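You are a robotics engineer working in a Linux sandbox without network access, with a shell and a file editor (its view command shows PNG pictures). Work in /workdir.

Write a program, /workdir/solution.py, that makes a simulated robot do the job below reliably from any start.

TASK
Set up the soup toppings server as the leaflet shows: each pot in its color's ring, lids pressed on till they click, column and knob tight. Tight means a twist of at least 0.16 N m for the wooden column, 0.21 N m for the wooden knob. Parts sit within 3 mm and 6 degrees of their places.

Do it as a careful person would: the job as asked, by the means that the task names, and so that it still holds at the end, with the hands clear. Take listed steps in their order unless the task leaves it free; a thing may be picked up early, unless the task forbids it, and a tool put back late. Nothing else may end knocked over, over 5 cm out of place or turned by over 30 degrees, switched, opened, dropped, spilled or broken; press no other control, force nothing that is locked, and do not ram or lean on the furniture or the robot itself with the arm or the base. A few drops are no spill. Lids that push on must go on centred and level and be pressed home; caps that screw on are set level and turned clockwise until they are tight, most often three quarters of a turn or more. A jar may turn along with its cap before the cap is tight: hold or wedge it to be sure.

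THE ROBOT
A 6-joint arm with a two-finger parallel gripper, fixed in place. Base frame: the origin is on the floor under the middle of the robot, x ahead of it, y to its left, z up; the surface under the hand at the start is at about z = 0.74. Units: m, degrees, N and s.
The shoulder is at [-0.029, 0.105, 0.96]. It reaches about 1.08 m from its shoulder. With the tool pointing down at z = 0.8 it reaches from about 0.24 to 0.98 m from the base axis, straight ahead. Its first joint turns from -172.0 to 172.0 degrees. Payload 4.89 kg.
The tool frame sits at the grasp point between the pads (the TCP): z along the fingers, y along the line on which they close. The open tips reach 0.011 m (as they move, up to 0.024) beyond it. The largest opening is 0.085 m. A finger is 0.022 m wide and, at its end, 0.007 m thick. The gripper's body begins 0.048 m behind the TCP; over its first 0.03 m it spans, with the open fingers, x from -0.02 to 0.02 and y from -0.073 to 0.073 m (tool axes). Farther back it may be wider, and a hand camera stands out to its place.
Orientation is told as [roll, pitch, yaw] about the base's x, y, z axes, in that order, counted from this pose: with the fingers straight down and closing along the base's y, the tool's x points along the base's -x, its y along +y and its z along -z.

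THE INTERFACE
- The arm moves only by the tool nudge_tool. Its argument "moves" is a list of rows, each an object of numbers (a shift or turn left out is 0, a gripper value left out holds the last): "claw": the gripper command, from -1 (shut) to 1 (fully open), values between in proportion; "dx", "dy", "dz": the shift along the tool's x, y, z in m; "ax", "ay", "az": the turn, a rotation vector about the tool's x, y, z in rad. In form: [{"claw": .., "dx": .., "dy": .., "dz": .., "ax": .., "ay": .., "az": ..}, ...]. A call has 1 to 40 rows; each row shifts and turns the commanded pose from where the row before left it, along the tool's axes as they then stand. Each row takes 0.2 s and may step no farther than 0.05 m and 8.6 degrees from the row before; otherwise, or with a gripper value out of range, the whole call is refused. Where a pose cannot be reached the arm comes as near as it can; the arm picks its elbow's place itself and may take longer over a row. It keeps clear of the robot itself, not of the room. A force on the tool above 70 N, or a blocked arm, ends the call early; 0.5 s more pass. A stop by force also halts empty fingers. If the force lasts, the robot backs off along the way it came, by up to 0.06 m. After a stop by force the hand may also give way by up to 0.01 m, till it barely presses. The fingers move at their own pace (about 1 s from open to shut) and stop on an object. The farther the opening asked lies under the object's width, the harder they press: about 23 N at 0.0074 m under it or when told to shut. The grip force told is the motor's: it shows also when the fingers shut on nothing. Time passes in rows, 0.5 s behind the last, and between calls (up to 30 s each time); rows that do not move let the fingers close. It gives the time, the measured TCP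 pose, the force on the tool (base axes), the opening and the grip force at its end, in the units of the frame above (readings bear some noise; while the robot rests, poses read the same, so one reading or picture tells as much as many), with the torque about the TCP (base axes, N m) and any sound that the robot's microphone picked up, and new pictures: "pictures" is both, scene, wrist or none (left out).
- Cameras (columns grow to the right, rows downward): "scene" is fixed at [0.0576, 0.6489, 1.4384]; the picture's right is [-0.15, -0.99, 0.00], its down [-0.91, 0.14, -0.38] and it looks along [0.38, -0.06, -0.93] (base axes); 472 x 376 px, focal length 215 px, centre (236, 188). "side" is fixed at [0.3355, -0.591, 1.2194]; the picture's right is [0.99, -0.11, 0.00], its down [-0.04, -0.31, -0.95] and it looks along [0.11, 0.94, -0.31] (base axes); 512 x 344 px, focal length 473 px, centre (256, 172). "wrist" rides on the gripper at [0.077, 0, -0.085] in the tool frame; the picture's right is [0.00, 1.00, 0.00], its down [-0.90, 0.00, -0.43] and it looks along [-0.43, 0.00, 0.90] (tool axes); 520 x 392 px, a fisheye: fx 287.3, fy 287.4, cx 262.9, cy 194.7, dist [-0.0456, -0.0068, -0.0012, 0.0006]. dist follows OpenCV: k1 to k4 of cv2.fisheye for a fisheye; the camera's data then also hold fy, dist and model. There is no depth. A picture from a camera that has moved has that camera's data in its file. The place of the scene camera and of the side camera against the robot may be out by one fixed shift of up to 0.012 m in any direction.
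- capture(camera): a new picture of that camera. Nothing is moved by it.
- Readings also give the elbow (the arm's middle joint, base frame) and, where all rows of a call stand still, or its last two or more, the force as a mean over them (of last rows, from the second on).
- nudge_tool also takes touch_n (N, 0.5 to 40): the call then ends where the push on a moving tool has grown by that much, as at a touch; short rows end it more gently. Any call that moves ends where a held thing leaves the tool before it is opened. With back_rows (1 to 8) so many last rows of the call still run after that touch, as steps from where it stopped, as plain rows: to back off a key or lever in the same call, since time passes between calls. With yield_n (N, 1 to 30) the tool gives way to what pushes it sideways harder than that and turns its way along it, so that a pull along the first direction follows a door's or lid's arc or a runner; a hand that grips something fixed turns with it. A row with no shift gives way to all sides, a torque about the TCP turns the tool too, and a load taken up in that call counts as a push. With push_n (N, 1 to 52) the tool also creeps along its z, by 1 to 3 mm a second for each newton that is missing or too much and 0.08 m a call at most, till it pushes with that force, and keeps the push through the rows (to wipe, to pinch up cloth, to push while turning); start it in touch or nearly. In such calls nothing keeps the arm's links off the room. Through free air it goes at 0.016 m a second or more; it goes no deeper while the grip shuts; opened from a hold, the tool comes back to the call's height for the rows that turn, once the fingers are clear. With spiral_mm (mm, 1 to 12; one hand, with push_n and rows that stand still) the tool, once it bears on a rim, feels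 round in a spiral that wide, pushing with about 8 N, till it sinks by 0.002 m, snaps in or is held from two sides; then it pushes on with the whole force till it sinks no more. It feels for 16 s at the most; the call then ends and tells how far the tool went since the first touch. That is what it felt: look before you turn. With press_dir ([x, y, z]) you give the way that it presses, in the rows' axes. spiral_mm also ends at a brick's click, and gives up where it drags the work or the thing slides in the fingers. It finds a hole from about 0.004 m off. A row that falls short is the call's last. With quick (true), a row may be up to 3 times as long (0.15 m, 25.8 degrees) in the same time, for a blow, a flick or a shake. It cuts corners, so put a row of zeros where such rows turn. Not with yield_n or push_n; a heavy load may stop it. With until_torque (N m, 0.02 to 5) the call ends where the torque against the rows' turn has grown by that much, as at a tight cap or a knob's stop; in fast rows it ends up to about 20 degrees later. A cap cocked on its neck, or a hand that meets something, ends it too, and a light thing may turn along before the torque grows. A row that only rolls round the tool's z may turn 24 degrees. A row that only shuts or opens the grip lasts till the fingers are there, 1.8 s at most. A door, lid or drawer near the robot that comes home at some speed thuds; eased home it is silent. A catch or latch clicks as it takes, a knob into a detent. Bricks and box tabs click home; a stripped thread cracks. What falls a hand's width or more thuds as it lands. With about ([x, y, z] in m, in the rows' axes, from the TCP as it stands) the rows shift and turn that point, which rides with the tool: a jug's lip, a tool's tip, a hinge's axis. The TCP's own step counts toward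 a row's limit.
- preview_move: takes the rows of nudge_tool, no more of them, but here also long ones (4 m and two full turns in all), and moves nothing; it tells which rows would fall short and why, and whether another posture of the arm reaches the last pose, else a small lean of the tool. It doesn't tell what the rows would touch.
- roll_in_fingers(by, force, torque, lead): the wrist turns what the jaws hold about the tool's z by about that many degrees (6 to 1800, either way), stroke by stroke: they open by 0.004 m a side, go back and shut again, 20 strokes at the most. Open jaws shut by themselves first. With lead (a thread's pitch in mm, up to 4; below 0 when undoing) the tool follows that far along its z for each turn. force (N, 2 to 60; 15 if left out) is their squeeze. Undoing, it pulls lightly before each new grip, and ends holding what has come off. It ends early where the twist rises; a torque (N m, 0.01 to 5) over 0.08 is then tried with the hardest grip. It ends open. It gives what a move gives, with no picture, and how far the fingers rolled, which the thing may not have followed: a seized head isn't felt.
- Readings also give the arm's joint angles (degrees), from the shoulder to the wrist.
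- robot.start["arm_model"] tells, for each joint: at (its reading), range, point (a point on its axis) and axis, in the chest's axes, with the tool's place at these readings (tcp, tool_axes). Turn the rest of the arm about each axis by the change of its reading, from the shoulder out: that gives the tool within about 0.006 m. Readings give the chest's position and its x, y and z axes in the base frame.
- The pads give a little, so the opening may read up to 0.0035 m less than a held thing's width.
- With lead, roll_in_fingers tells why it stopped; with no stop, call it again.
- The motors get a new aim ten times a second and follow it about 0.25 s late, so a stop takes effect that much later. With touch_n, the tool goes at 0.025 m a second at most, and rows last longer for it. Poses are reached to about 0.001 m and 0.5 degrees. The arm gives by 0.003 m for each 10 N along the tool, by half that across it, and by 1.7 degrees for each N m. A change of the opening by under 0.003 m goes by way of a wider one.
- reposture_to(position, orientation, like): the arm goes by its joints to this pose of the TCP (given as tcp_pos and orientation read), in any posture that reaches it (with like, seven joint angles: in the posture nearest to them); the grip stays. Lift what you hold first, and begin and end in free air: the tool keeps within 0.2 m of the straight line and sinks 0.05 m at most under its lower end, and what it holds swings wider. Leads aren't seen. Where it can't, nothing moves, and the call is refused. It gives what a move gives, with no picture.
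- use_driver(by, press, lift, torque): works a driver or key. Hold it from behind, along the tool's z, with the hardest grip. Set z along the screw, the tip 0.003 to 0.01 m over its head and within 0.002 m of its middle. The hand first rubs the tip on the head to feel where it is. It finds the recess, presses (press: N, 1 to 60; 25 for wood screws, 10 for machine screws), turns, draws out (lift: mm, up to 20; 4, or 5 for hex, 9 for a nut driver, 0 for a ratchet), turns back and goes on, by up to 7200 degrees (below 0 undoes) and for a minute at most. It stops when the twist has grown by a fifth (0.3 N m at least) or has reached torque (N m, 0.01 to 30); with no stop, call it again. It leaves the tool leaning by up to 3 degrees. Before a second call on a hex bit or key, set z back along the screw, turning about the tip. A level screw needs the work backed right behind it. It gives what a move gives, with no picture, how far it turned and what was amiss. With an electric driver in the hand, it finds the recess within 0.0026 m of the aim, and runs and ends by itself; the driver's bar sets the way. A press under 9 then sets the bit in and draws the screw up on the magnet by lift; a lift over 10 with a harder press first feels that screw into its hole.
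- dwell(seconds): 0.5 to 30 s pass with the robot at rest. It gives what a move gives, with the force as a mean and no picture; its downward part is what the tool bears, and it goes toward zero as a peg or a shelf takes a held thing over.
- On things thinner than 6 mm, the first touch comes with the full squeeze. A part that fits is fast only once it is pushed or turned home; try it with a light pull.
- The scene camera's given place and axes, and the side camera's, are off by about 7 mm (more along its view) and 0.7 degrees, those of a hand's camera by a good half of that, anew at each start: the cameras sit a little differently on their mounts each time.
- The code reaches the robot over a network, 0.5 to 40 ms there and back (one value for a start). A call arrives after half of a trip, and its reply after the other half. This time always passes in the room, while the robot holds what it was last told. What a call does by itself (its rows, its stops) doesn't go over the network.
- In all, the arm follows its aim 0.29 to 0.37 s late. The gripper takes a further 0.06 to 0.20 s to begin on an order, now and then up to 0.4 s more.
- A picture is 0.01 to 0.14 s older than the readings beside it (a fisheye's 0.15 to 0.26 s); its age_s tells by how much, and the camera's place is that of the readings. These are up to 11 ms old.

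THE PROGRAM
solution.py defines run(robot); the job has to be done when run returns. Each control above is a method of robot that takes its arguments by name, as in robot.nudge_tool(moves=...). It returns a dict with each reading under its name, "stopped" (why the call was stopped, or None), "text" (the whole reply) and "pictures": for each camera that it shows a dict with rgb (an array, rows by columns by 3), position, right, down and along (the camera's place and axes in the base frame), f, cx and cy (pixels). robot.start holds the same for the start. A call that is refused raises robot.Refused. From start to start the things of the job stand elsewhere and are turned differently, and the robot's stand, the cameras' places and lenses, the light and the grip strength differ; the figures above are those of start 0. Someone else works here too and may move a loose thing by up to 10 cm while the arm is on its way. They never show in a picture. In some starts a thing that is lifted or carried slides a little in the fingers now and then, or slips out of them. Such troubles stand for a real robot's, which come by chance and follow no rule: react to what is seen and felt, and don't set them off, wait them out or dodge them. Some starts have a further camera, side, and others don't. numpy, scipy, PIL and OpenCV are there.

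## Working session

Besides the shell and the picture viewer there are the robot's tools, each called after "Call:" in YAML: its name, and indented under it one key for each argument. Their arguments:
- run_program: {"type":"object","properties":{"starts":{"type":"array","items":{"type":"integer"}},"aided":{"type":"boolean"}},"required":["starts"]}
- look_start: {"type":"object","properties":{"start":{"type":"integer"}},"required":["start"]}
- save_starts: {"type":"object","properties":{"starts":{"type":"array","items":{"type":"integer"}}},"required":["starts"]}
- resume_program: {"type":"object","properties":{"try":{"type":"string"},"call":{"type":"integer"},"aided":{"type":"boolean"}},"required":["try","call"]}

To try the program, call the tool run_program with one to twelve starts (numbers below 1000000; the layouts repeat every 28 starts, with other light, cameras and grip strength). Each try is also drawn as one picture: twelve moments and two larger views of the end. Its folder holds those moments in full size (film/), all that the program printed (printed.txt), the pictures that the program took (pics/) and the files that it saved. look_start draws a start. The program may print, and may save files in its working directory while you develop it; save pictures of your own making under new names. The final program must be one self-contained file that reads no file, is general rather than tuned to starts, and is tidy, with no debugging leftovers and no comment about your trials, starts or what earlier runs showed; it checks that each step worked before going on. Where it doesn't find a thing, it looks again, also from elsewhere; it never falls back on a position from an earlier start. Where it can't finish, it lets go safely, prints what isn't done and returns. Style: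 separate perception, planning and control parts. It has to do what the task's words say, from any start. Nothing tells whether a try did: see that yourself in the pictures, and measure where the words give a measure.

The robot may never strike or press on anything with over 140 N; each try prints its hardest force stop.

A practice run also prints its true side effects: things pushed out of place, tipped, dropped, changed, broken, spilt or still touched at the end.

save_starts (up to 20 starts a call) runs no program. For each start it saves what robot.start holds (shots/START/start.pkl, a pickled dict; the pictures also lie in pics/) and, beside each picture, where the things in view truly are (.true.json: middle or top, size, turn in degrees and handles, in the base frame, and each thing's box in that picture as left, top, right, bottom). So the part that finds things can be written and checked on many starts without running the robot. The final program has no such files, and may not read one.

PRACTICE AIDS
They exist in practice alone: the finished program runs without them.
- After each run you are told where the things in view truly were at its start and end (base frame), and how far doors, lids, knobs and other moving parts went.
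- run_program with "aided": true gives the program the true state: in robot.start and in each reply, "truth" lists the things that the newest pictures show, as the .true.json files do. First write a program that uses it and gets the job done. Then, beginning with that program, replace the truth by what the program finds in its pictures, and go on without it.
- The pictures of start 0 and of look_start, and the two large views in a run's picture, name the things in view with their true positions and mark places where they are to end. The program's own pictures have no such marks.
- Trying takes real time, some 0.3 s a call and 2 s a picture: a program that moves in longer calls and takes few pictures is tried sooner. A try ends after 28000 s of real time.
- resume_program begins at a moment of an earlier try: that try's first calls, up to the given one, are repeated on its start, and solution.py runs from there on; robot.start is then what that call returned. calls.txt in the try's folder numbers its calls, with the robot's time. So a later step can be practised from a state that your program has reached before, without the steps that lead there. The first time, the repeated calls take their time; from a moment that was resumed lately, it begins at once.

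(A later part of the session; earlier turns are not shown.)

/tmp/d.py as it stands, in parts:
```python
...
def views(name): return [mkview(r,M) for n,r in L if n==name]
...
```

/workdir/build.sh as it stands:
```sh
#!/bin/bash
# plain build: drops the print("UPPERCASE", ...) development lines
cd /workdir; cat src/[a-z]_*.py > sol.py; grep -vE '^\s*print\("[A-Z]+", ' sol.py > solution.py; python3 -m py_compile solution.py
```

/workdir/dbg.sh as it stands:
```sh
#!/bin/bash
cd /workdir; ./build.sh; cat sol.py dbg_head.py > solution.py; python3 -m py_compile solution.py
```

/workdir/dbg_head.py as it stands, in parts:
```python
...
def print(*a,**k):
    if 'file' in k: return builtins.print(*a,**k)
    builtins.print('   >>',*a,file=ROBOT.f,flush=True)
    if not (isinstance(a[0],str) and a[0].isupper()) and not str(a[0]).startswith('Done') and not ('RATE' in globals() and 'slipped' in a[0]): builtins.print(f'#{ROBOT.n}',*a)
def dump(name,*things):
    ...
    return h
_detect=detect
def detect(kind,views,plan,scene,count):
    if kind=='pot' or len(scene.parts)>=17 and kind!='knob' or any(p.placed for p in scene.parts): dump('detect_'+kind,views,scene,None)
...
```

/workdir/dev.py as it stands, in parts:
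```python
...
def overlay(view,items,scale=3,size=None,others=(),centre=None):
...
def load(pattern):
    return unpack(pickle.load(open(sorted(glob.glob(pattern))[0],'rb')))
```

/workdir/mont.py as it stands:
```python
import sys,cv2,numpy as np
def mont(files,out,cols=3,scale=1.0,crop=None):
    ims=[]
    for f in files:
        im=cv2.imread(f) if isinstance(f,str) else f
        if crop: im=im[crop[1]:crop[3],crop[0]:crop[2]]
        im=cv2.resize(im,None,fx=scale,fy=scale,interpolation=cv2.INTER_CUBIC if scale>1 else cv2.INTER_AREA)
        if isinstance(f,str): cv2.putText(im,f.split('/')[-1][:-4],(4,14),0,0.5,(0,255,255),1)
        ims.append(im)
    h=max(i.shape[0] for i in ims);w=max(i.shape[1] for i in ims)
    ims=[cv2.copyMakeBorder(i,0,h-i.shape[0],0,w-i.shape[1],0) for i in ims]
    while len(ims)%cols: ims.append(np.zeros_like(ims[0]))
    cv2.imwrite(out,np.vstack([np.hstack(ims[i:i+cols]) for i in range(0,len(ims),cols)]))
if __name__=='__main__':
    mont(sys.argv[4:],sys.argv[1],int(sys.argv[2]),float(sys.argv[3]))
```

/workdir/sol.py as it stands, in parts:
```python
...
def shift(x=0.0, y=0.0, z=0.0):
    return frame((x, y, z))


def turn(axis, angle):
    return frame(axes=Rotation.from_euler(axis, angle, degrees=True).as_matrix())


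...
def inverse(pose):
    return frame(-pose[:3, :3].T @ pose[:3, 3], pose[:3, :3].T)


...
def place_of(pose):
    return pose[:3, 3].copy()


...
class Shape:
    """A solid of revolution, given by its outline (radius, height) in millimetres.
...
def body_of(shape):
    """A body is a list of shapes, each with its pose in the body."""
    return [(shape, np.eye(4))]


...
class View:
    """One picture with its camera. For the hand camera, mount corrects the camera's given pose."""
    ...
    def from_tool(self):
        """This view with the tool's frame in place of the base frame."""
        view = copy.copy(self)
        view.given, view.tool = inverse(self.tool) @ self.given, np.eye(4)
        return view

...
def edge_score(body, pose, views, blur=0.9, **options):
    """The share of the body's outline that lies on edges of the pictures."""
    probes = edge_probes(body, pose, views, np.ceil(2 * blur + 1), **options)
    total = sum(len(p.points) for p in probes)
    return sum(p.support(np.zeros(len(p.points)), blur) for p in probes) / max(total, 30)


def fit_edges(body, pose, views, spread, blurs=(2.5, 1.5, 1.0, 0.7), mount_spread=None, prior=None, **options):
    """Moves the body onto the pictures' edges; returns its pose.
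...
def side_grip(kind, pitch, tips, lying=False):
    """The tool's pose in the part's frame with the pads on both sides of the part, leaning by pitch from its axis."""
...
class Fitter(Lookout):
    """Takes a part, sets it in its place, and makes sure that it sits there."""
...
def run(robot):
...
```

View /workdir/runs/026_start52/film.png

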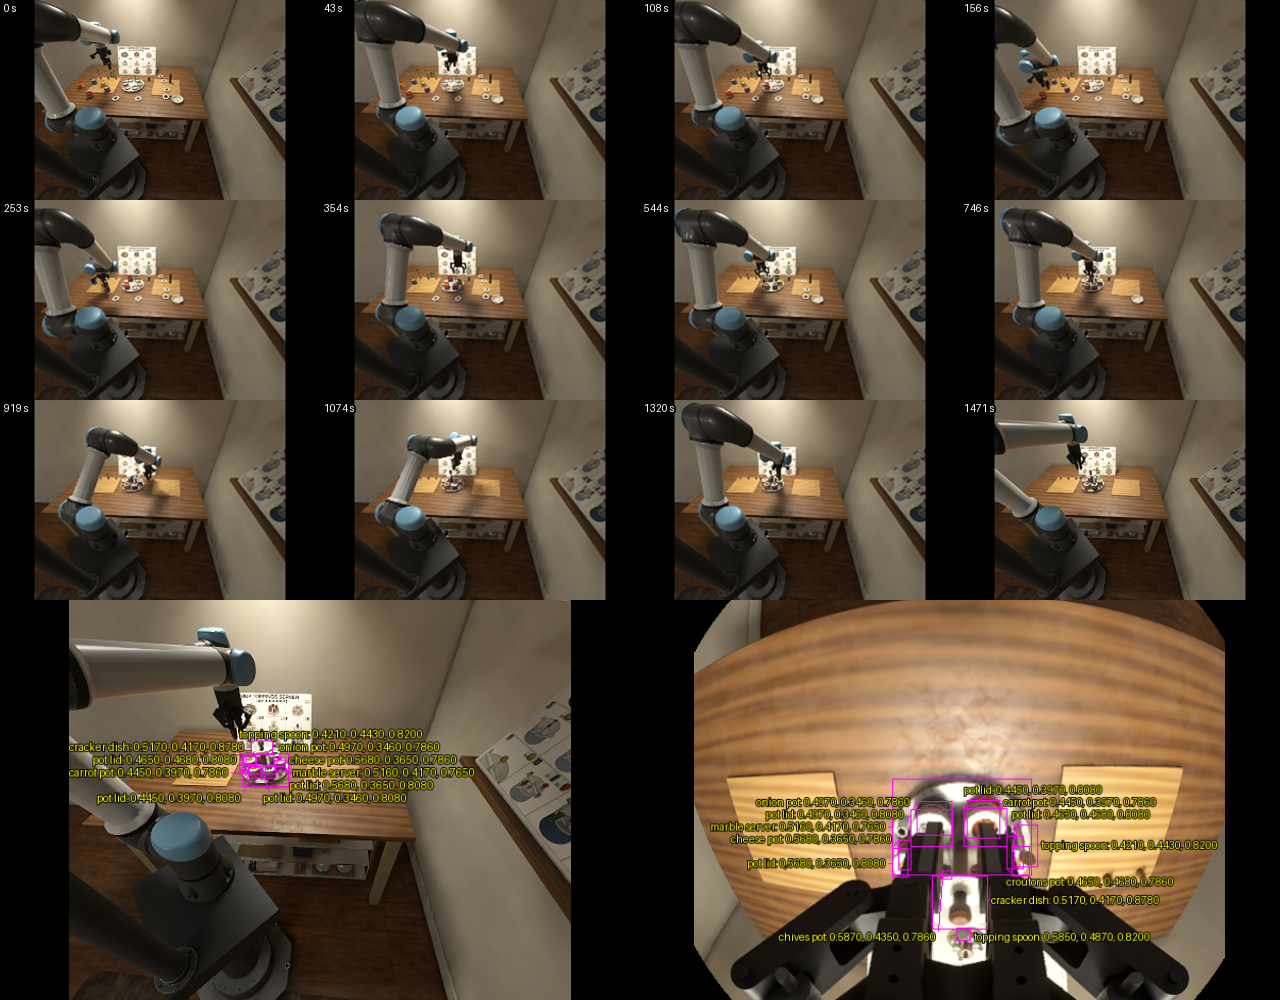

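```bash
cd /workdir; nproc; free -g | head -2; cat pc.py; python3 pc.py 026_start52 742 759 768 868 978 720
```

```text
2
               total        used        free      shared  buff/cache   available
Mem:               3           0           3           0           0           3
"""pc.py run_start call call ... : montage of the pictures taken at these calls"""
import sys,cv2,glob,os,re
from mont import mont
def pics(run):
    fs=sorted(glob.glob(f'runs/{run}/pics/*wrist.png'),key=lambda f:int(os.path.basename(f).split('_')[0]))
    calls=[int(l[1:].split()[0]) for l in open(f'runs/{run}/trace.txt') if l.startswith('#') and ' PIC' in l]
    return dict(zip(calls[::-1],fs[::-1]))
if __name__=='__main__':
    m=pics(sys.argv[1]); ims=[]
    for c in map(int,sys.argv[2:]):
        k=min(m,key=lambda x:abs(x-c)); im=cv2.imread(m[k]); cv2.putText(im,str(k),(5,20),0,0.6,(0,255,255),2); ims.append(im)
    mont(ims,'v/v1.png',3)Traceback (most recent call last):
  File "/workdir/pc.py", line 9, in <module>
    m=pics(sys.argv[1]); ims=[]
  File "/workdir/pc.py", line 6, in pics
    calls=[int(l[1:].split()[0]) for l in open(f'runs/{run}/trace.txt') if l.startswith('#') and ' PIC' in l]
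                                          ~~~~^^^^^^^^^^^^^^^^^^^^^^^^^
FileNotFoundError: [Errno 2] No such file or directory: 'runs/026_start52/trace.txt'
```

View /workdir/v/v1.png

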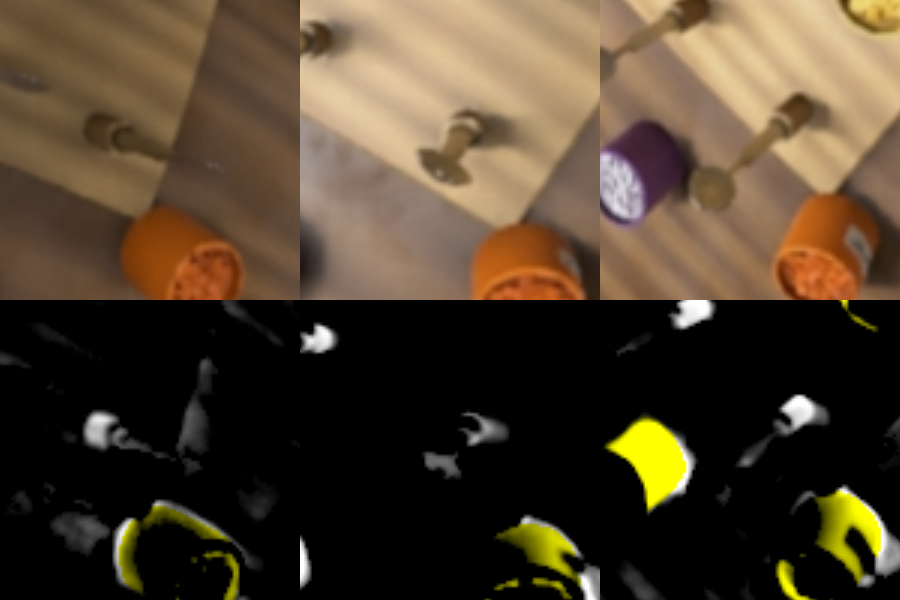

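```bash
cd /workdir; cat > pd.py <<'E'
"""pd.py run_start:call ... : montage of the wrist pictures with these numbers"""
import sys,cv2
from mont import mont
ims=[]
for a in sys.argv[1:]:
    if ':' in a: run,a=a.split(':')
    im=cv2.imread(f'runs/{run}/pics/{int(a):03d}_wrist.png'); cv2.putText(im,run[-2:]+':'+a,(5,20),0,0.6,(0,255,255),2); ims.append(im)
mont(ims,'v/v1.png',3)
E
python3 pd.py 026_start52:720 742 759 768 868 978; ls runs/026_start64/pics | grep png | tail -62 | sed 's/_wrist.png//' | tr '\n' ' '; echo;  ls runs/026_start51/pics | grep png | tail -40 | sed 's/_wrist.png//' | tr '\n' ' '
```

```text
845 848 850 852 854 856 858 862 865 867 870 873 876 879 882 884 887 889 891 894 896 898 900 902 904 906 908 910 912 914 916 918 920 922 924 926 928 930 932 934 936 939 941 943 945 947 949 951 953 955 957 959 961 963 965 967 969 971 973 975 977 979 
631 633 641 667 669 671 673 675 677 679 681 684 686 688 690 692 694 696 698 700 702 704 706 708 711 713 715 726 739 741 744 746 753 766 768 771 773 781 789 791 
```

View /workdir/v/v1.png

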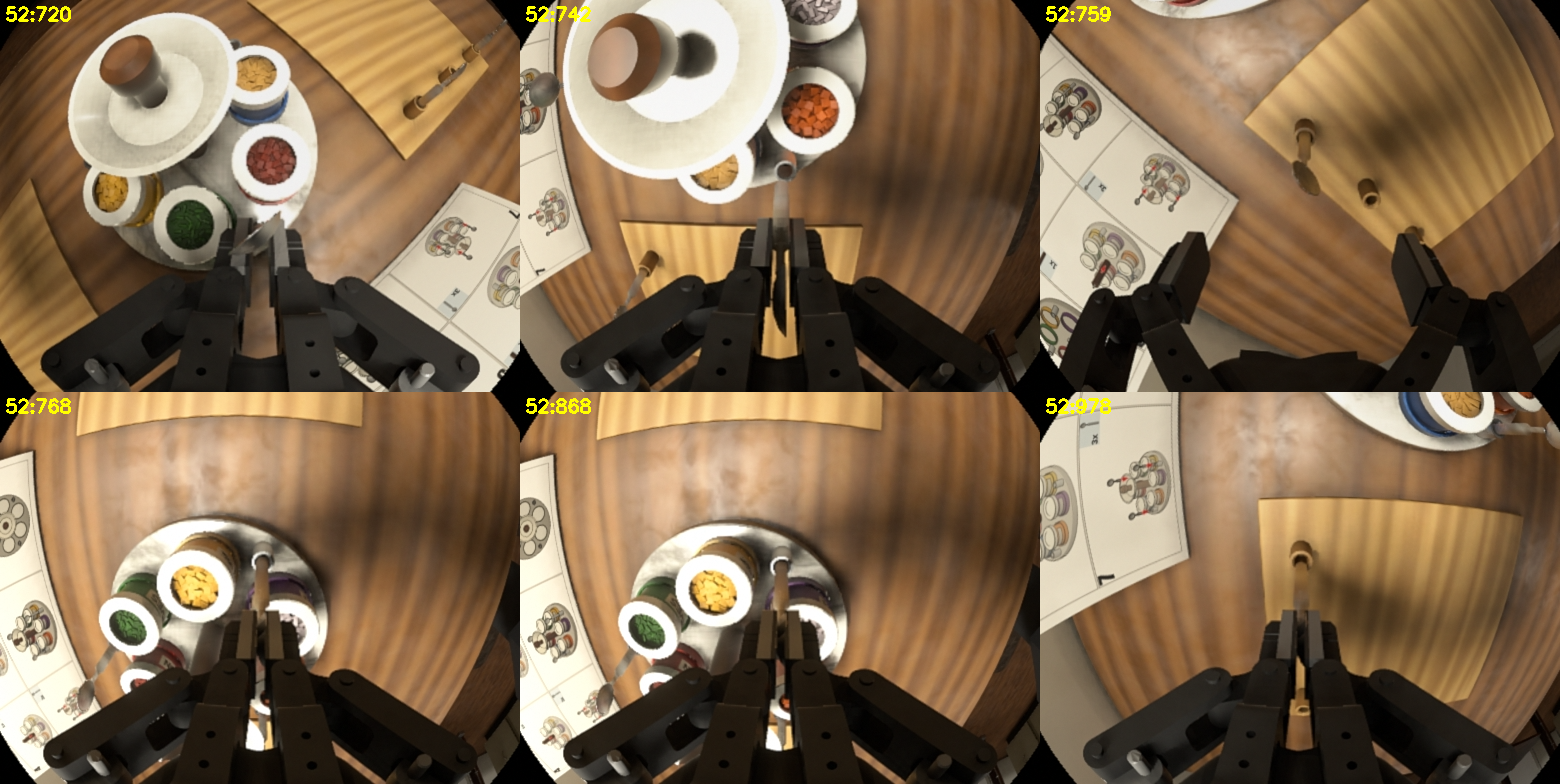

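```bash
cd /workdir; python3 - <<'E'
s=open('dbg_head.py').read()
s=s.replace("_detect=detect\n","""_hover=Fitter.hover
def _hov(self,seat,height):
    before=self.hold; v=_hover(self,seat,height)
    if self.held.kind=='spoon':
        T=self.arm.reading.get('truth'); T=T.get('things') if isinstance(T,dict) else T
        dump('spoonhold',self.held,before,v,self.scene,T)
    return v
Fitter.hover=_hov
_detect=detect
""")
open('dbg_head.py','w').write(s)
E
./dbg.sh
```

```text
(no output)
```

Call:
run_program:
  starts: [51,52,64]
  aided: true

```text
start 51: the program ran to its end; ended at 1027 s after 572 calls; force stops 0; side effects: none; picture: runs/027_start51/film.png
truly, at the start (base frame, m): marble server middle [0.331, 0.454, 0.765], turned 37.0 degrees; cheese pot middle [0.173, 0.697, 0.772], turned -45.0 degrees; chives pot middle [0.079, 0.874, 0.764], turned -70.0 degrees; bacon pot middle [0.073, 0.55, 0.764], turned 21.0 degrees; croutons pot middle [0.167, 0.592, 0.772], turned 0.0 degrees; carrot pot middle [0.178, 0.927, 0.764], turned -90.0 degrees; onion pot middle [-0.008, 0.718, 0.769], turned -96.0 degrees; topping spoon middle [0.184, 0.827, 0.806], turned -45.0 degrees; topping spoon middle [0.244, 0.767, 0.806], turned -45.0 degrees; topping spoon middle [0.304, 0.707, 0.806], turned -45.0 degrees; cracker dish middle [0.591, 0.41, 0.759], turned 32.0 degrees; pot lid middle [0.381, 0.205, 0.746], turned 168.0 degrees; pot lid middle [0.793, 0.468, 0.746], turned 177.0 degrees; pot lid middle [0.564, 0.256, 0.754], turned -134.0 degrees; pot lid middle [0.478, 0.335, 0.754], turned 161.0 degrees; pot lid middle [0.665, 0.188, 0.754], turned 128.0 degrees
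truly, at the end (base frame, m): marble server middle [0.331, 0.454, 0.765], turned 37.0 degrees; cheese pot middle [0.39, 0.497, 0.786], turned 36.0 degrees; chives pot middle [0.322, 0.526, 0.786], turned 36.0 degrees; bacon pot middle [0.264, 0.482, 0.786], turned 36.0 degrees; croutons pot middle [0.273, 0.41, 0.786], turned 34.0 degrees; carrot pot middle [0.34, 0.382, 0.786], turned 36.0 degrees; onion pot middle [0.398, 0.426, 0.786], turned 35.0 degrees; topping spoon middle [0.428, 0.466, 0.82], turned 38.0 degrees; topping spoon middle [0.293, 0.363, 0.82], turned 38.0 degrees; topping spoon middle [0.272, 0.532, 0.82], turned 34.0 degrees; cracker dish middle [0.331, 0.454, 0.878], turned 47.0 degrees; pot lid middle [0.264, 0.482, 0.808], turned -155.0 degrees; pot lid middle [0.34, 0.382, 0.808], turned -156.0 degrees; pot lid middle [0.39, 0.497, 0.808], turned -98.0 degrees; pot lid middle [0.322, 0.526, 0.808], turned -172.0 degrees; pot lid middle [0.398, 0.426, 0.808], turned 156.0 degrees
#380 The column took a twist of 0.26 N m.
#487 The knob took a twist of 0.34 N m.
calls 572 pics 101 cpu 69 wall 575 mem 437

start 52: the program ran to its end; ended at 1220 s after 690 calls; force stops 0; side effects: none; picture: runs/027_start52/film.png
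truly, at the start (base frame, m): marble server middle [0.516, 0.417, 0.765], turned -45.0 degrees; cheese pot middle [0.296, 0.605, 0.772], turned 77.0 degrees; chives pot middle [0.446, 0.718, 0.768], turned 1.0 degrees; bacon pot middle [0.138, 0.529, 0.764], turned -22.0 degrees; croutons pot middle [0.242, 0.708, 0.772], turned 156.0 degrees; carrot pot middle [0.124, 0.738, 0.764], turned 67.0 degrees; onion pot middle [0.288, 0.499, 0.772], turned 25.0 degrees; topping spoon middle [0.325, 0.757, 0.806], turned -45.0 degrees; topping spoon middle [0.385, 0.697, 0.806], turned -45.0 degrees; topping spoon middle [0.445, 0.636, 0.806], turned -45.0 degrees; cracker dish middle [0.688, -0.026, 0.751], turned -47.0 degrees; pot lid middle [0.296, 0.352, 0.746], turned 146.0 degrees; pot lid middle [0.639, 0.068, 0.75], turned -105.0 degrees; pot lid middle [0.443, 0.217, 0.746], turned -136.0 degrees; pot lid middle [0.714, 0.132, 0.754], turned 68.0 degrees; pot lid middle [0.841, 0.36, 0.746], turned -32.0 degrees
truly, at the end (base frame, m): marble server middle [0.516, 0.417, 0.765], turned -45.0 degrees; cheese pot middle [0.569, 0.365, 0.786], turned -42.0 degrees; chives pot middle [0.587, 0.435, 0.786], turned -45.0 degrees; bacon pot middle [0.535, 0.488, 0.786], turned -45.0 degrees; croutons pot middle [0.464, 0.468, 0.786], turned -43.0 degrees; carrot pot middle [0.446, 0.397, 0.786], turned -46.0 degrees; onion pot middle [0.496, 0.346, 0.786], turned -48.0 degrees; topping spoon middle [0.421, 0.443, 0.82], turned -44.0 degrees; topping spoon middle [0.586, 0.487, 0.82], turned -44.0 degrees; topping spoon middle [0.542, 0.322, 0.82], turned -44.0 degrees; cracker dish middle [0.516, 0.416, 0.878], turned -7.0 degrees; pot lid middle [0.535, 0.488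, 0.808], turned 141.0 degrees; pot lid middle [0.569, 0.365, 0.808], turned -100.0 degrees; pot lid middle [0.446, 0.397, 0.808], turned -130.0 degrees; pot lid middle [0.496, 0.346, 0.808], turned 91.0 degrees; pot lid middle [0.587, 0.435, 0.808], turned -18.0 degrees
#44 The orange pot slipped out of the fingers; looking for it.
#495 The column took a twist of 0.28 N m.
#615 The knob took a twist of 0.34 N m.
calls 690 pics 125 cpu 75 wall 648 mem 438

start 64: the program ran to its end; ended at 1247 s after 670 calls; force stops 0; side effects: none; picture: runs/027_start64/film.png
truly, at the start (base frame, m): marble server middle [0.464, 0.424, 0.765], turned -31.0 degrees; cheese pot middle [0.179, 0.68, 0.772], turned 114.0 degrees; chives pot middle [0.063, 0.742, 0.764], turned -71.0 degrees; bacon pot middle [0.243, 0.342, 0.764], turned -14.0 degrees; croutons pot middle [0.257, 0.611, 0.772], turned -97.0 degrees; carrot pot middle [0.243, 0.835, 0.768], turned -105.0 degrees; onion pot middle [0.377, 0.791, 0.764], turned 84.0 degrees; topping spoon middle [0.255, 0.757, 0.806], turned -45.0 degrees; topping spoon middle [0.315, 0.696, 0.806], turned -45.0 degrees; topping spoon middle [0.375, 0.636, 0.806], turned -45.0 degrees; cracker dish middle [0.698, 0.32, 0.759], turned 132.0 degrees; pot lid middle [0.623, 0.06, 0.754], turned -49.0 degrees; pot lid middle [0.319, 0.235, 0.746], turned -171.0 degrees; pot lid middle [0.742, 0.027, 0.746], turned -19.0 degrees; pot lid middle [0.58, 0.259, 0.754], turned -45.0 degrees; pot lid middle [0.69, 0.136, 0.754], turned -175.0 degrees
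truly, at the end (base frame, m): marble server middle [0.464, 0.424, 0.765], turned -31.0 degrees; cheese pot middle [0.525, 0.386, 0.786], turned -32.0 degrees; chives pot middle [0.528, 0.459, 0.786], turned -34.0 degrees; bacon pot middle [0.466, 0.498, 0.786], turned -32.0 degrees; croutons pot middle [0.401, 0.462, 0.786], turned -29.0 degrees; carrot pot middle [0.4, 0.389, 0.786], turned -31.0 degrees; onion pot middle [0.462, 0.351, 0.786], turned -31.0 degrees; topping spoon middle [0.366, 0.427, 0.82], turned -32.0 degrees; topping spoon middle [0.515, 0.508, 0.82], turned -31.0 degrees; topping spoon middle [0.51, 0.338, 0.82], turned -31.0 degrees; cracker dish middle [0.464, 0.424, 0.878], turned 151.0 degrees; pot lid middle [0.466, 0.498, 0.808], turned 20.0 degrees; pot lid middle [0.462, 0.351, 0.808], turned -164.0 degrees; pot lid middle [0.525, 0.386, 0.808], turned 9.0 degrees; pot lid middle [0.528, 0.459, 0.808], turned -26.0 degrees; pot lid middle [0.401, 0.462, 0.808], turned -137.0 degrees
#409 The column took a twist of 0.26 N m.
#443 The knob slipped out of the fingers; looking for it.
#566 The knob took a twist of 0.35 N m.
calls 670 pics 126 cpu 82 wall 656 mem 435
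```

```bash
cd /workdir; ls runs/026_start64/pics | grep png | tail -82 | head -24| sed 's/_wrist.png//' | tr '\n' ' '; cat runs/026_start52/pics/768_wrist.json; echo; cat > pz.py <<'E'
import sys,cv2
from mont import mont
ims=[]
for a in sys.argv[1:]:
    if ':' in a: run,a=a.split(':')
    im=cv2.imread(f'runs/{run}/pics/{int(a):03d}_wrist.png')[120:360,213:313]; im=cv2.resize(im,None,fx=3,fy=3,interpolation=cv2.INTER_CUBIC); cv2.putText(im,run[-2:]+':'+a,(5,20),0,0.6,(0,255,255),2); ims.append(im)
mont(ims,'v/v1.png',6)
E
ls runs/027_start52/pics | grep png | tail -18 | sed 's/_wrist.png//' | tr '\n' ' '; ls runs/027_start52/*spoonhold*
```

```text
799 801 803 805 807 809 811 813 815 817 819 821 824 827 830 833 836 838 841 843 845 848 850 852 {"position": [0.5973, 0.2694, 0.9856], "right": [-0.7078, -0.7063, 0.0058], "down": [-0.6369, 0.6418, 0.4271], "along": [-0.3054, 0.2985, -0.9042], "f": 287.3, "cx": 262.9, "cy": 194.7, "fy": 287.4, "dist": [-0.0456, -0.0068, -0.0012, 0.0006], "model": "fisheye", "age_s": 0.217}
582 591 673 675 677 685 694 696 698 700 708 716 718 720 722 731 744 746 runs/027_start52/d0630_spoonhold.pkl
runs/027_start52/d0652_spoonhold.pkl
runs/027_start52/d0674_spoonhold.pkl
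```

```bash
cd /workdir; ls runs/026_start64/pics | grep png | tail -110 | head -28| sed 's/_wrist.png//' | tr '\n' ' '; python3 pz.py 026_start52:742 768 868 978 027_start52:731 026_start51:641
```

```text
532 540 621 623 625 633 643 645 647 649 660 674 676 678 680 688 731 763 765 767 769 776 786 788 790 792 794 796 
```

View /workdir/v/v1.png

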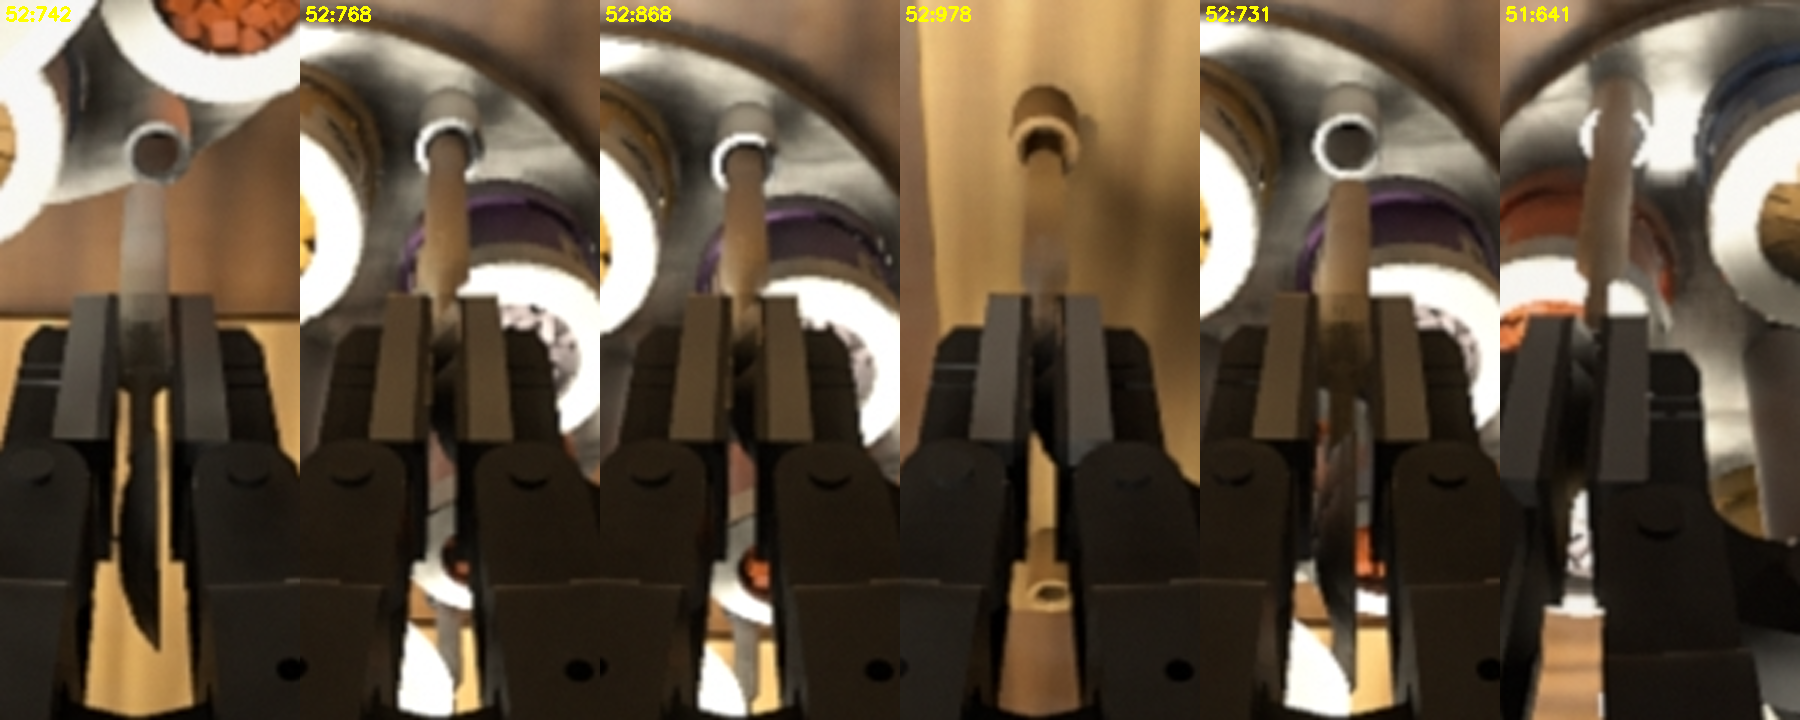

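```bash
cd /workdir; python3 pd.py 026_start51:641 667 026_start64:688 731 763 776; cp v/v1.png v/v2.png; python3 pz.py 026_start51:641 726 026_start64:633 660 688 731; grep -h "hover\|grasp>set_opening" runs/027_start52/trace.txt | tail -12 | cut -c1-220
```

```text
#626 t1101.9 W590 pick_up>take>grasp>set_opening r1  [0.3981, 0.6964, 0.8262] [-0.1, 32.0, 4.0] F[-0.03, -0.14, -0.03] T[-0.02, 0.01, 0.02] w0.0091   
#628 t1106.9 W592 hover>look_from>travel>move r14  [0.5999, 0.4864, 0.9324] [0.0, 32.1, 5.0] F[-0.5, 0.0, 0.2] T[0.06, 0.0, -0.01] w0.0091   
#629 t1108.2 W593 hover>look_from>travel>move r3  [0.5974, 0.488, 0.8942] [0.0, 32.1, 5.0] F[-0.1, 0.3, -0.2] T[0.02, -0.03, 0.01] w0.0091   
#630 t1109.0 W594 _hov>hover>look_from>view r1  [0.5974, 0.488, 0.8942] [0.0, 32.1, 5.0] F[-0.03, 0.11, -0.5] T[0.03, 0.02, -0.01] w0.0091 PIC  
#648 t1143.6 W611 pick_up>take>grasp>set_opening r1  [0.3259, 0.7562, 0.8305] [-0.1, 0.4, 134.0] F[0.11, -0.06, 0.07] T[-0.01, 0.01, 0.03] w0.009   
#650 t1146.2 W612 hover>look_from>travel>move r2  [0.3261, 0.7566, 0.8975] [-0.1, 0.4, 134.0] F[-0.3, -0.2, -0.4] T[-0.03, 0.02, -0.01] w0.009   
#651 t1149.0 W613 hover>look_from>travel>move r11  [0.4211, 0.4401, 0.8971] [0.0, -0.2, 135.1] F[-0.1, 0.0, 0.6] T[0.02, -0.04, -0.01] w0.009   
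#652 t1149.9 W614 _hov>hover>look_from>view r1  [0.421, 0.4403, 0.8971] [0.0, -0.2, 135.1] F[-0.21, -0.03, -0.5] T[-0.01, 0.03, 0.0] w0.009 PIC  
#670 t1184.4 W631 pick_up>take>grasp>set_opening r1  [0.4457, 0.6366, 0.8302] [-0.2, -0.3, 134.0] F[-0.12, 0.0, 0.04] T[0.01, 0.02, -0.03] w0.0091   
#672 t1189.9 W634 hover>look_from>travel>move r16  [0.5414, 0.3225, 0.9776] [0.0, 0.4, 134.6] F[-0.1, -0.1, -0.2] T[0.01, -0.01, -0.01] w0.0091   
#673 t1191.3 W634 hover>look_from>travel>move r4  [0.5408, 0.3237, 0.8975] [0.1, -0.1, 135.0] F[0.7, -0.7, -1.1] T[-0.01, 0.01, 0.0] w0.0091   
#674 t1192.2 W635 _hov>hover>look_from>view r1  [0.5409, 0.3238, 0.8976] [0.1, -0.1, 135.1] F[0.0, -0.01, -0.27] T[0.04, 0.03, -0.01] w0.0091 PIC  
```

View /workdir/v/v2.png

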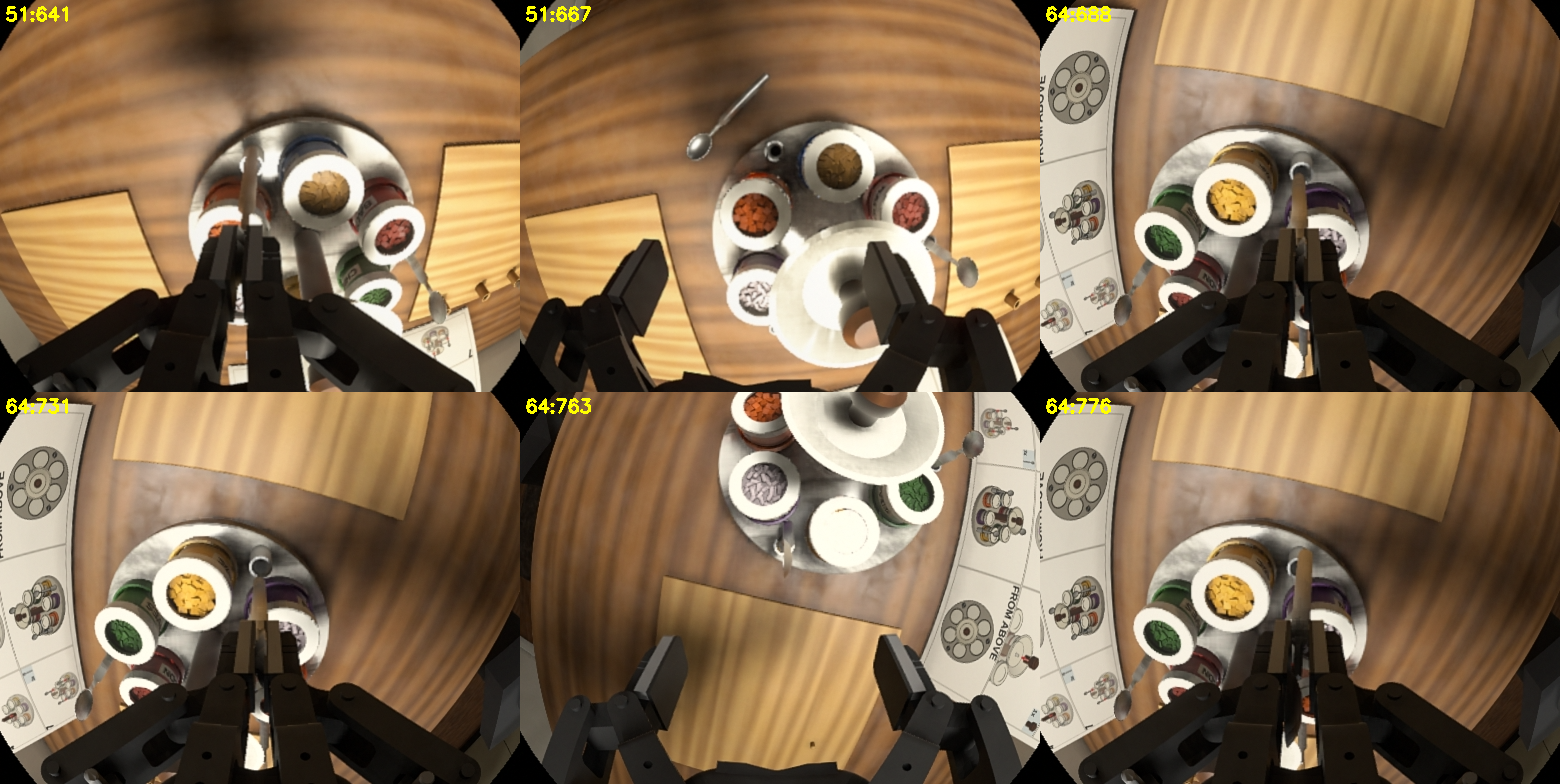

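View /workdir/v/v1.png

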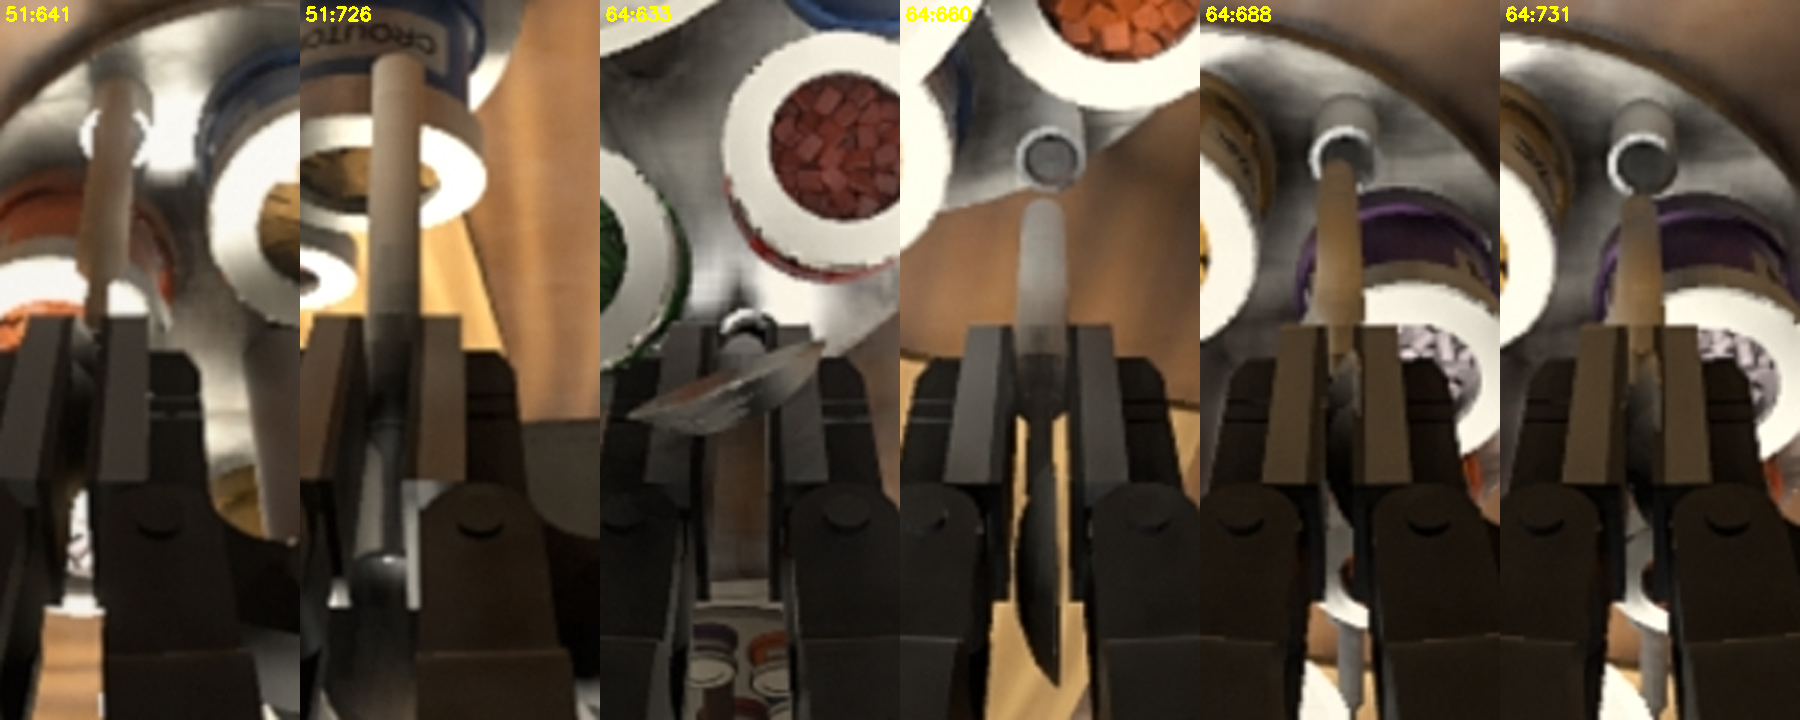

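```bash
cd /workdir; cat > t_z1.py <<'E'
import glob,re,numpy as np
for f in sorted(glob.glob('runs/0[12][0-9]_start*/trace.txt')):
    if f[5:8]<'017': continue
    out=[];kind=None;w0=None
    for l in open(f):
        if 'GRIP' in l: kind=l.split('GRIP')[1].split(' seat')[0].split(' stand')[0].strip(); pitch=re.findall(r'pitch (\d+)',l)
        if 'grasp>set_opening' in l: w0=float(re.findall(r' w([0-9.]+)',l)[0])
        if 'hover>look_from>view' in l and kind=='spoon':
            w=float(re.findall(r' w([0-9.]+)',l)[0])
            if abs(w-w0)>0.0005: out.append(f'{l.split()[0]} spoon p{pitch} w {w0}->{w}')
        if '>> HOLD ' in l:
            v=np.array(re.findall(r'\[(.*)\]',l)[0].split(),float); a=float(l.split()[-1])
            if np.linalg.norm(v)>2.5 or a>2: out.append(l.split('HOLD')[1].strip())
    if out: print(f[5:-10],*out,sep=' | ')
E
python3 t_z1.py | sed 's/  */ /g'
```

```text
Traceback (most recent call last):
  File "/workdir/t_z1.py", line 12, in <module>
    v=np.array(re.findall(r'\[(.*)\]',l)[0].split(),float); a=float(l.split()[-1])
                                                              ~~~~~^^^^^^^^^^^^^^^
ValueError: could not convert string to float: 'm0.65'
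```

```bash
cd /workdir; sed -i "s/a=float(l.split()\[-1\])/a=float(l.split()[-1].replace('m','0*').split('*')[0])/" t_z1.py; python3 t_z1.py | sed 's/  */ /g' | cut -c1-330
```

```text
017_start14 | column [ 1.9 0.3 -3.6] 1.2 m0.60
017_start17 | lid [-2.3 0.1 3.8] 5.5 m0.39 | lid [-1.2 -0.2 4.1] 0.3 m0.45
017_start18 | column [ 1. 0.4 -3.1] 1.0 m0.57
017_start2 | column [ 2.6 -0.2 -6.7] 3.3 m0.65 | column [ 1.3 0.2 -18.2] 1.1 m0.71 | column [ 0.2 0.2 -4.2] 0.1 m0.72
017_start20 | lid [-0.8 0.3 -4.6] 1.4 m0.63 | column [ 2.2 0.8 -3.3] 1.1 m0.57
017_start21 | column [ 1.2 0.8 -2.9] 1.1 m0.48
017_start22 | column [ 1.7 0.5 -6.8] 3.8 m0.55
017_start23 | column [ 1.2 0. -4.7] 2.6 m0.46
017_start24 | purple pot [0.3 0.2 5.3] 0.6 m0.58
017_start26 | green pot [5.3 0.6 1.6] 5.7 m0.49
018_start1 | lid [2.4 0. 1.8] 7.2 | lid [ 1.7 -0.2 1.9] 1.4 | lid [ 2.2 -0.2 1.5] 6.7 | lid [ 1.7 -0.4 1.8] 1.3
018_start7 | dish [-0.2 -0.1 17.3] 0.5
019_start2 | column [ 0.4 0.1 12.2] 0.9
020_start27 | green pot [ 0.1 -0.2 12.3] 0.3 | red pot [ 0.4 -0.1 3.8] 2.1
020_start33 | lid [-2.2 0.3 -1.4] 13.5
021_start11 | lid [ 2.4 -0.2 2.6] 7.0 | lid [3. 0.3 2.3] 0.8
021_start15 | yellow pot [5.1 0.6 3.3] 11.3
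021_start7 | purple pot [ 0.2 -0.1 6. ] 0.4
021_start8 | red pot [0.5 0.1 2.5] 2.8 | red pot [1.5 0.2 4.8] 5.9 | orange pot [0.2 0.3 3.3] 1.1
023_start36 | orange pot [-2.9 0. 2.6] 4.5
023_start37 | purple pot [-0.3 -0.1 4.7] 0.4
023_start41 | blue pot [-0.1 0.2 13.7] 1.2 | yellow pot [0.3 0.4 2.6] 1.8 | column [ 0.2 0.3 12.2] 1.5
025_start48 | purple pot [ 0.1 -0.1 2.7] 1.1 | lid [-3.2 0. -1.5] 20.3 | lid [ 2. -0.1 0.1] 9.5
027_start52 | purple pot [ 0.2 -0.2 2.7] 0.5 | green pot [0.1 0.1 8.2] 0.5 | blue pot [-0.4 -0.1 9.7] 0.1
027_start64 | green pot [-0.2 0.2 2.3] 2.3
```

```bash
cd /workdir; cat > t_z2.py <<'E'
from dev import *
def real(run,n,opening):
    s=run.split('start')[1]; fs=sorted(glob.glob(f'runs/027_start{s}/*spoonhold.pkl')); part,hold,v0,sc,T=load(fs[-1])
    pic=json.load(open(f'runs/{run}/pics/{n}_wrist.json')); pic['rgb']=cv2.imread(f'runs/{run}/pics/{n}_wrist.png')[:,:,::-1].copy()
    v=View(pic,None,opening,v0.mount); v.tool=v.given@inverse(inverse(v0.tool)@v0.given)
    return v
CASES=[('026_start52',768),('026_start52',868),('026_start52',978),('026_start64',688),('026_start64',731),('026_start64',776),('026_start51',641)]
if __name__=='__main__':
  HANDLE=Shape([(0, 0), (4.4, 0), (4.4, 66), (2, 68), (2, 84), (0,84)], rims=[1,2], sides=[1,3])
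  body=body_of(HANDLE); ims=[]
  for run,n in CASES:
    v=real(run,n,0.005); views=[v.from_tool()]; hold=inverse(side_grip('spoon',0,0.058))
    pinch=shift(z=0.016)
    opts=dict(spacing=0.0012,contrast=10.)
    res=[]
    for slid in np.arange(0,0.046,0.003):
        st=[pinch@turn('x',sag)@turn('y',p)@inverse(pinch)@shift(z=slid)@hold for p in range(-12,13,2) for sag in (-2,0,2)]
        st.sort(key=lambda p:-edge_score(body,p,views,blur=2.5,**opts))
        ps=[fit_edges(body,p,views,(0.001,0.001,0.0003,1,1,0),(2,1.2,0.8),**opts) for p in st[:3]]
        res.append(max(((edge_score(body,p,views,**opts),slid,p) for p in ps),key=lambda r:r[0]))
    print(run,n,np.round([r[0] for r in res],2)); m,slid,p=max(res,key=lambda r:r[0]); print('   ',slid,np.round(place_of(p)*1000,1))
    ims.append(overlay(views[0],[(body,p)],3)[360:900,640:940])
  mont(ims,'v/v1.png',7)
E
python3 t_z2.py
```

```text
026_start52 768 [0.46 0.46 0.44 0.45 0.43 0.43 0.41 0.42 0.43 0.43 0.42 0.42 0.42 0.42 0.42 0.41]
    0.003 [11.1  0.4 84.1]
026_start52 868 [0.44 0.44 0.44 0.42 0.39 0.41 0.41 0.41 0.41 0.4  0.39 0.38 0.37 0.36 0.36 0.36]
    0.006 [ 6.2 -0.3 87.7]
026_start52 978 [0.42 0.42 0.42 0.43 0.4  0.4  0.4  0.39 0.4  0.38 0.38 0.36 0.33 0.3  0.29 0.29]
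    0.009000000000000001 [ 8.9 -0.3 90.4]
026_start64 688 [0.52 0.5  0.48 0.44 0.41 0.44 0.44 0.47 0.45 0.46 0.37 0.35 0.37 0.36 0.3  0.32]
    0.0 [-3.7 -0.9 82.1]
026_start64 731 [0.42 0.42 0.39 0.43 0.39 0.42 0.41 0.43 0.45 0.44 0.41 0.38 0.38 0.34 0.31 0.28]
    0.024 [ -9.1  -1.1 105.7]
026_start64 776 [0.49 0.48 0.47 0.47 0.46 0.4  0.38 0.37 0.37 0.34 0.33 0.32 0.31 0.3  0.28 0.29]
    0.0 [12.7  2.6 81.2]
026_start51 641 [0.46 0.47 0.46 0.44 0.43 0.39 0.4  0.42 0.43 0.43 0.48 0.48 0.46 0.43 0.41 0.4 ]
    0.03 [ 10.9   0.5 111.7]
```

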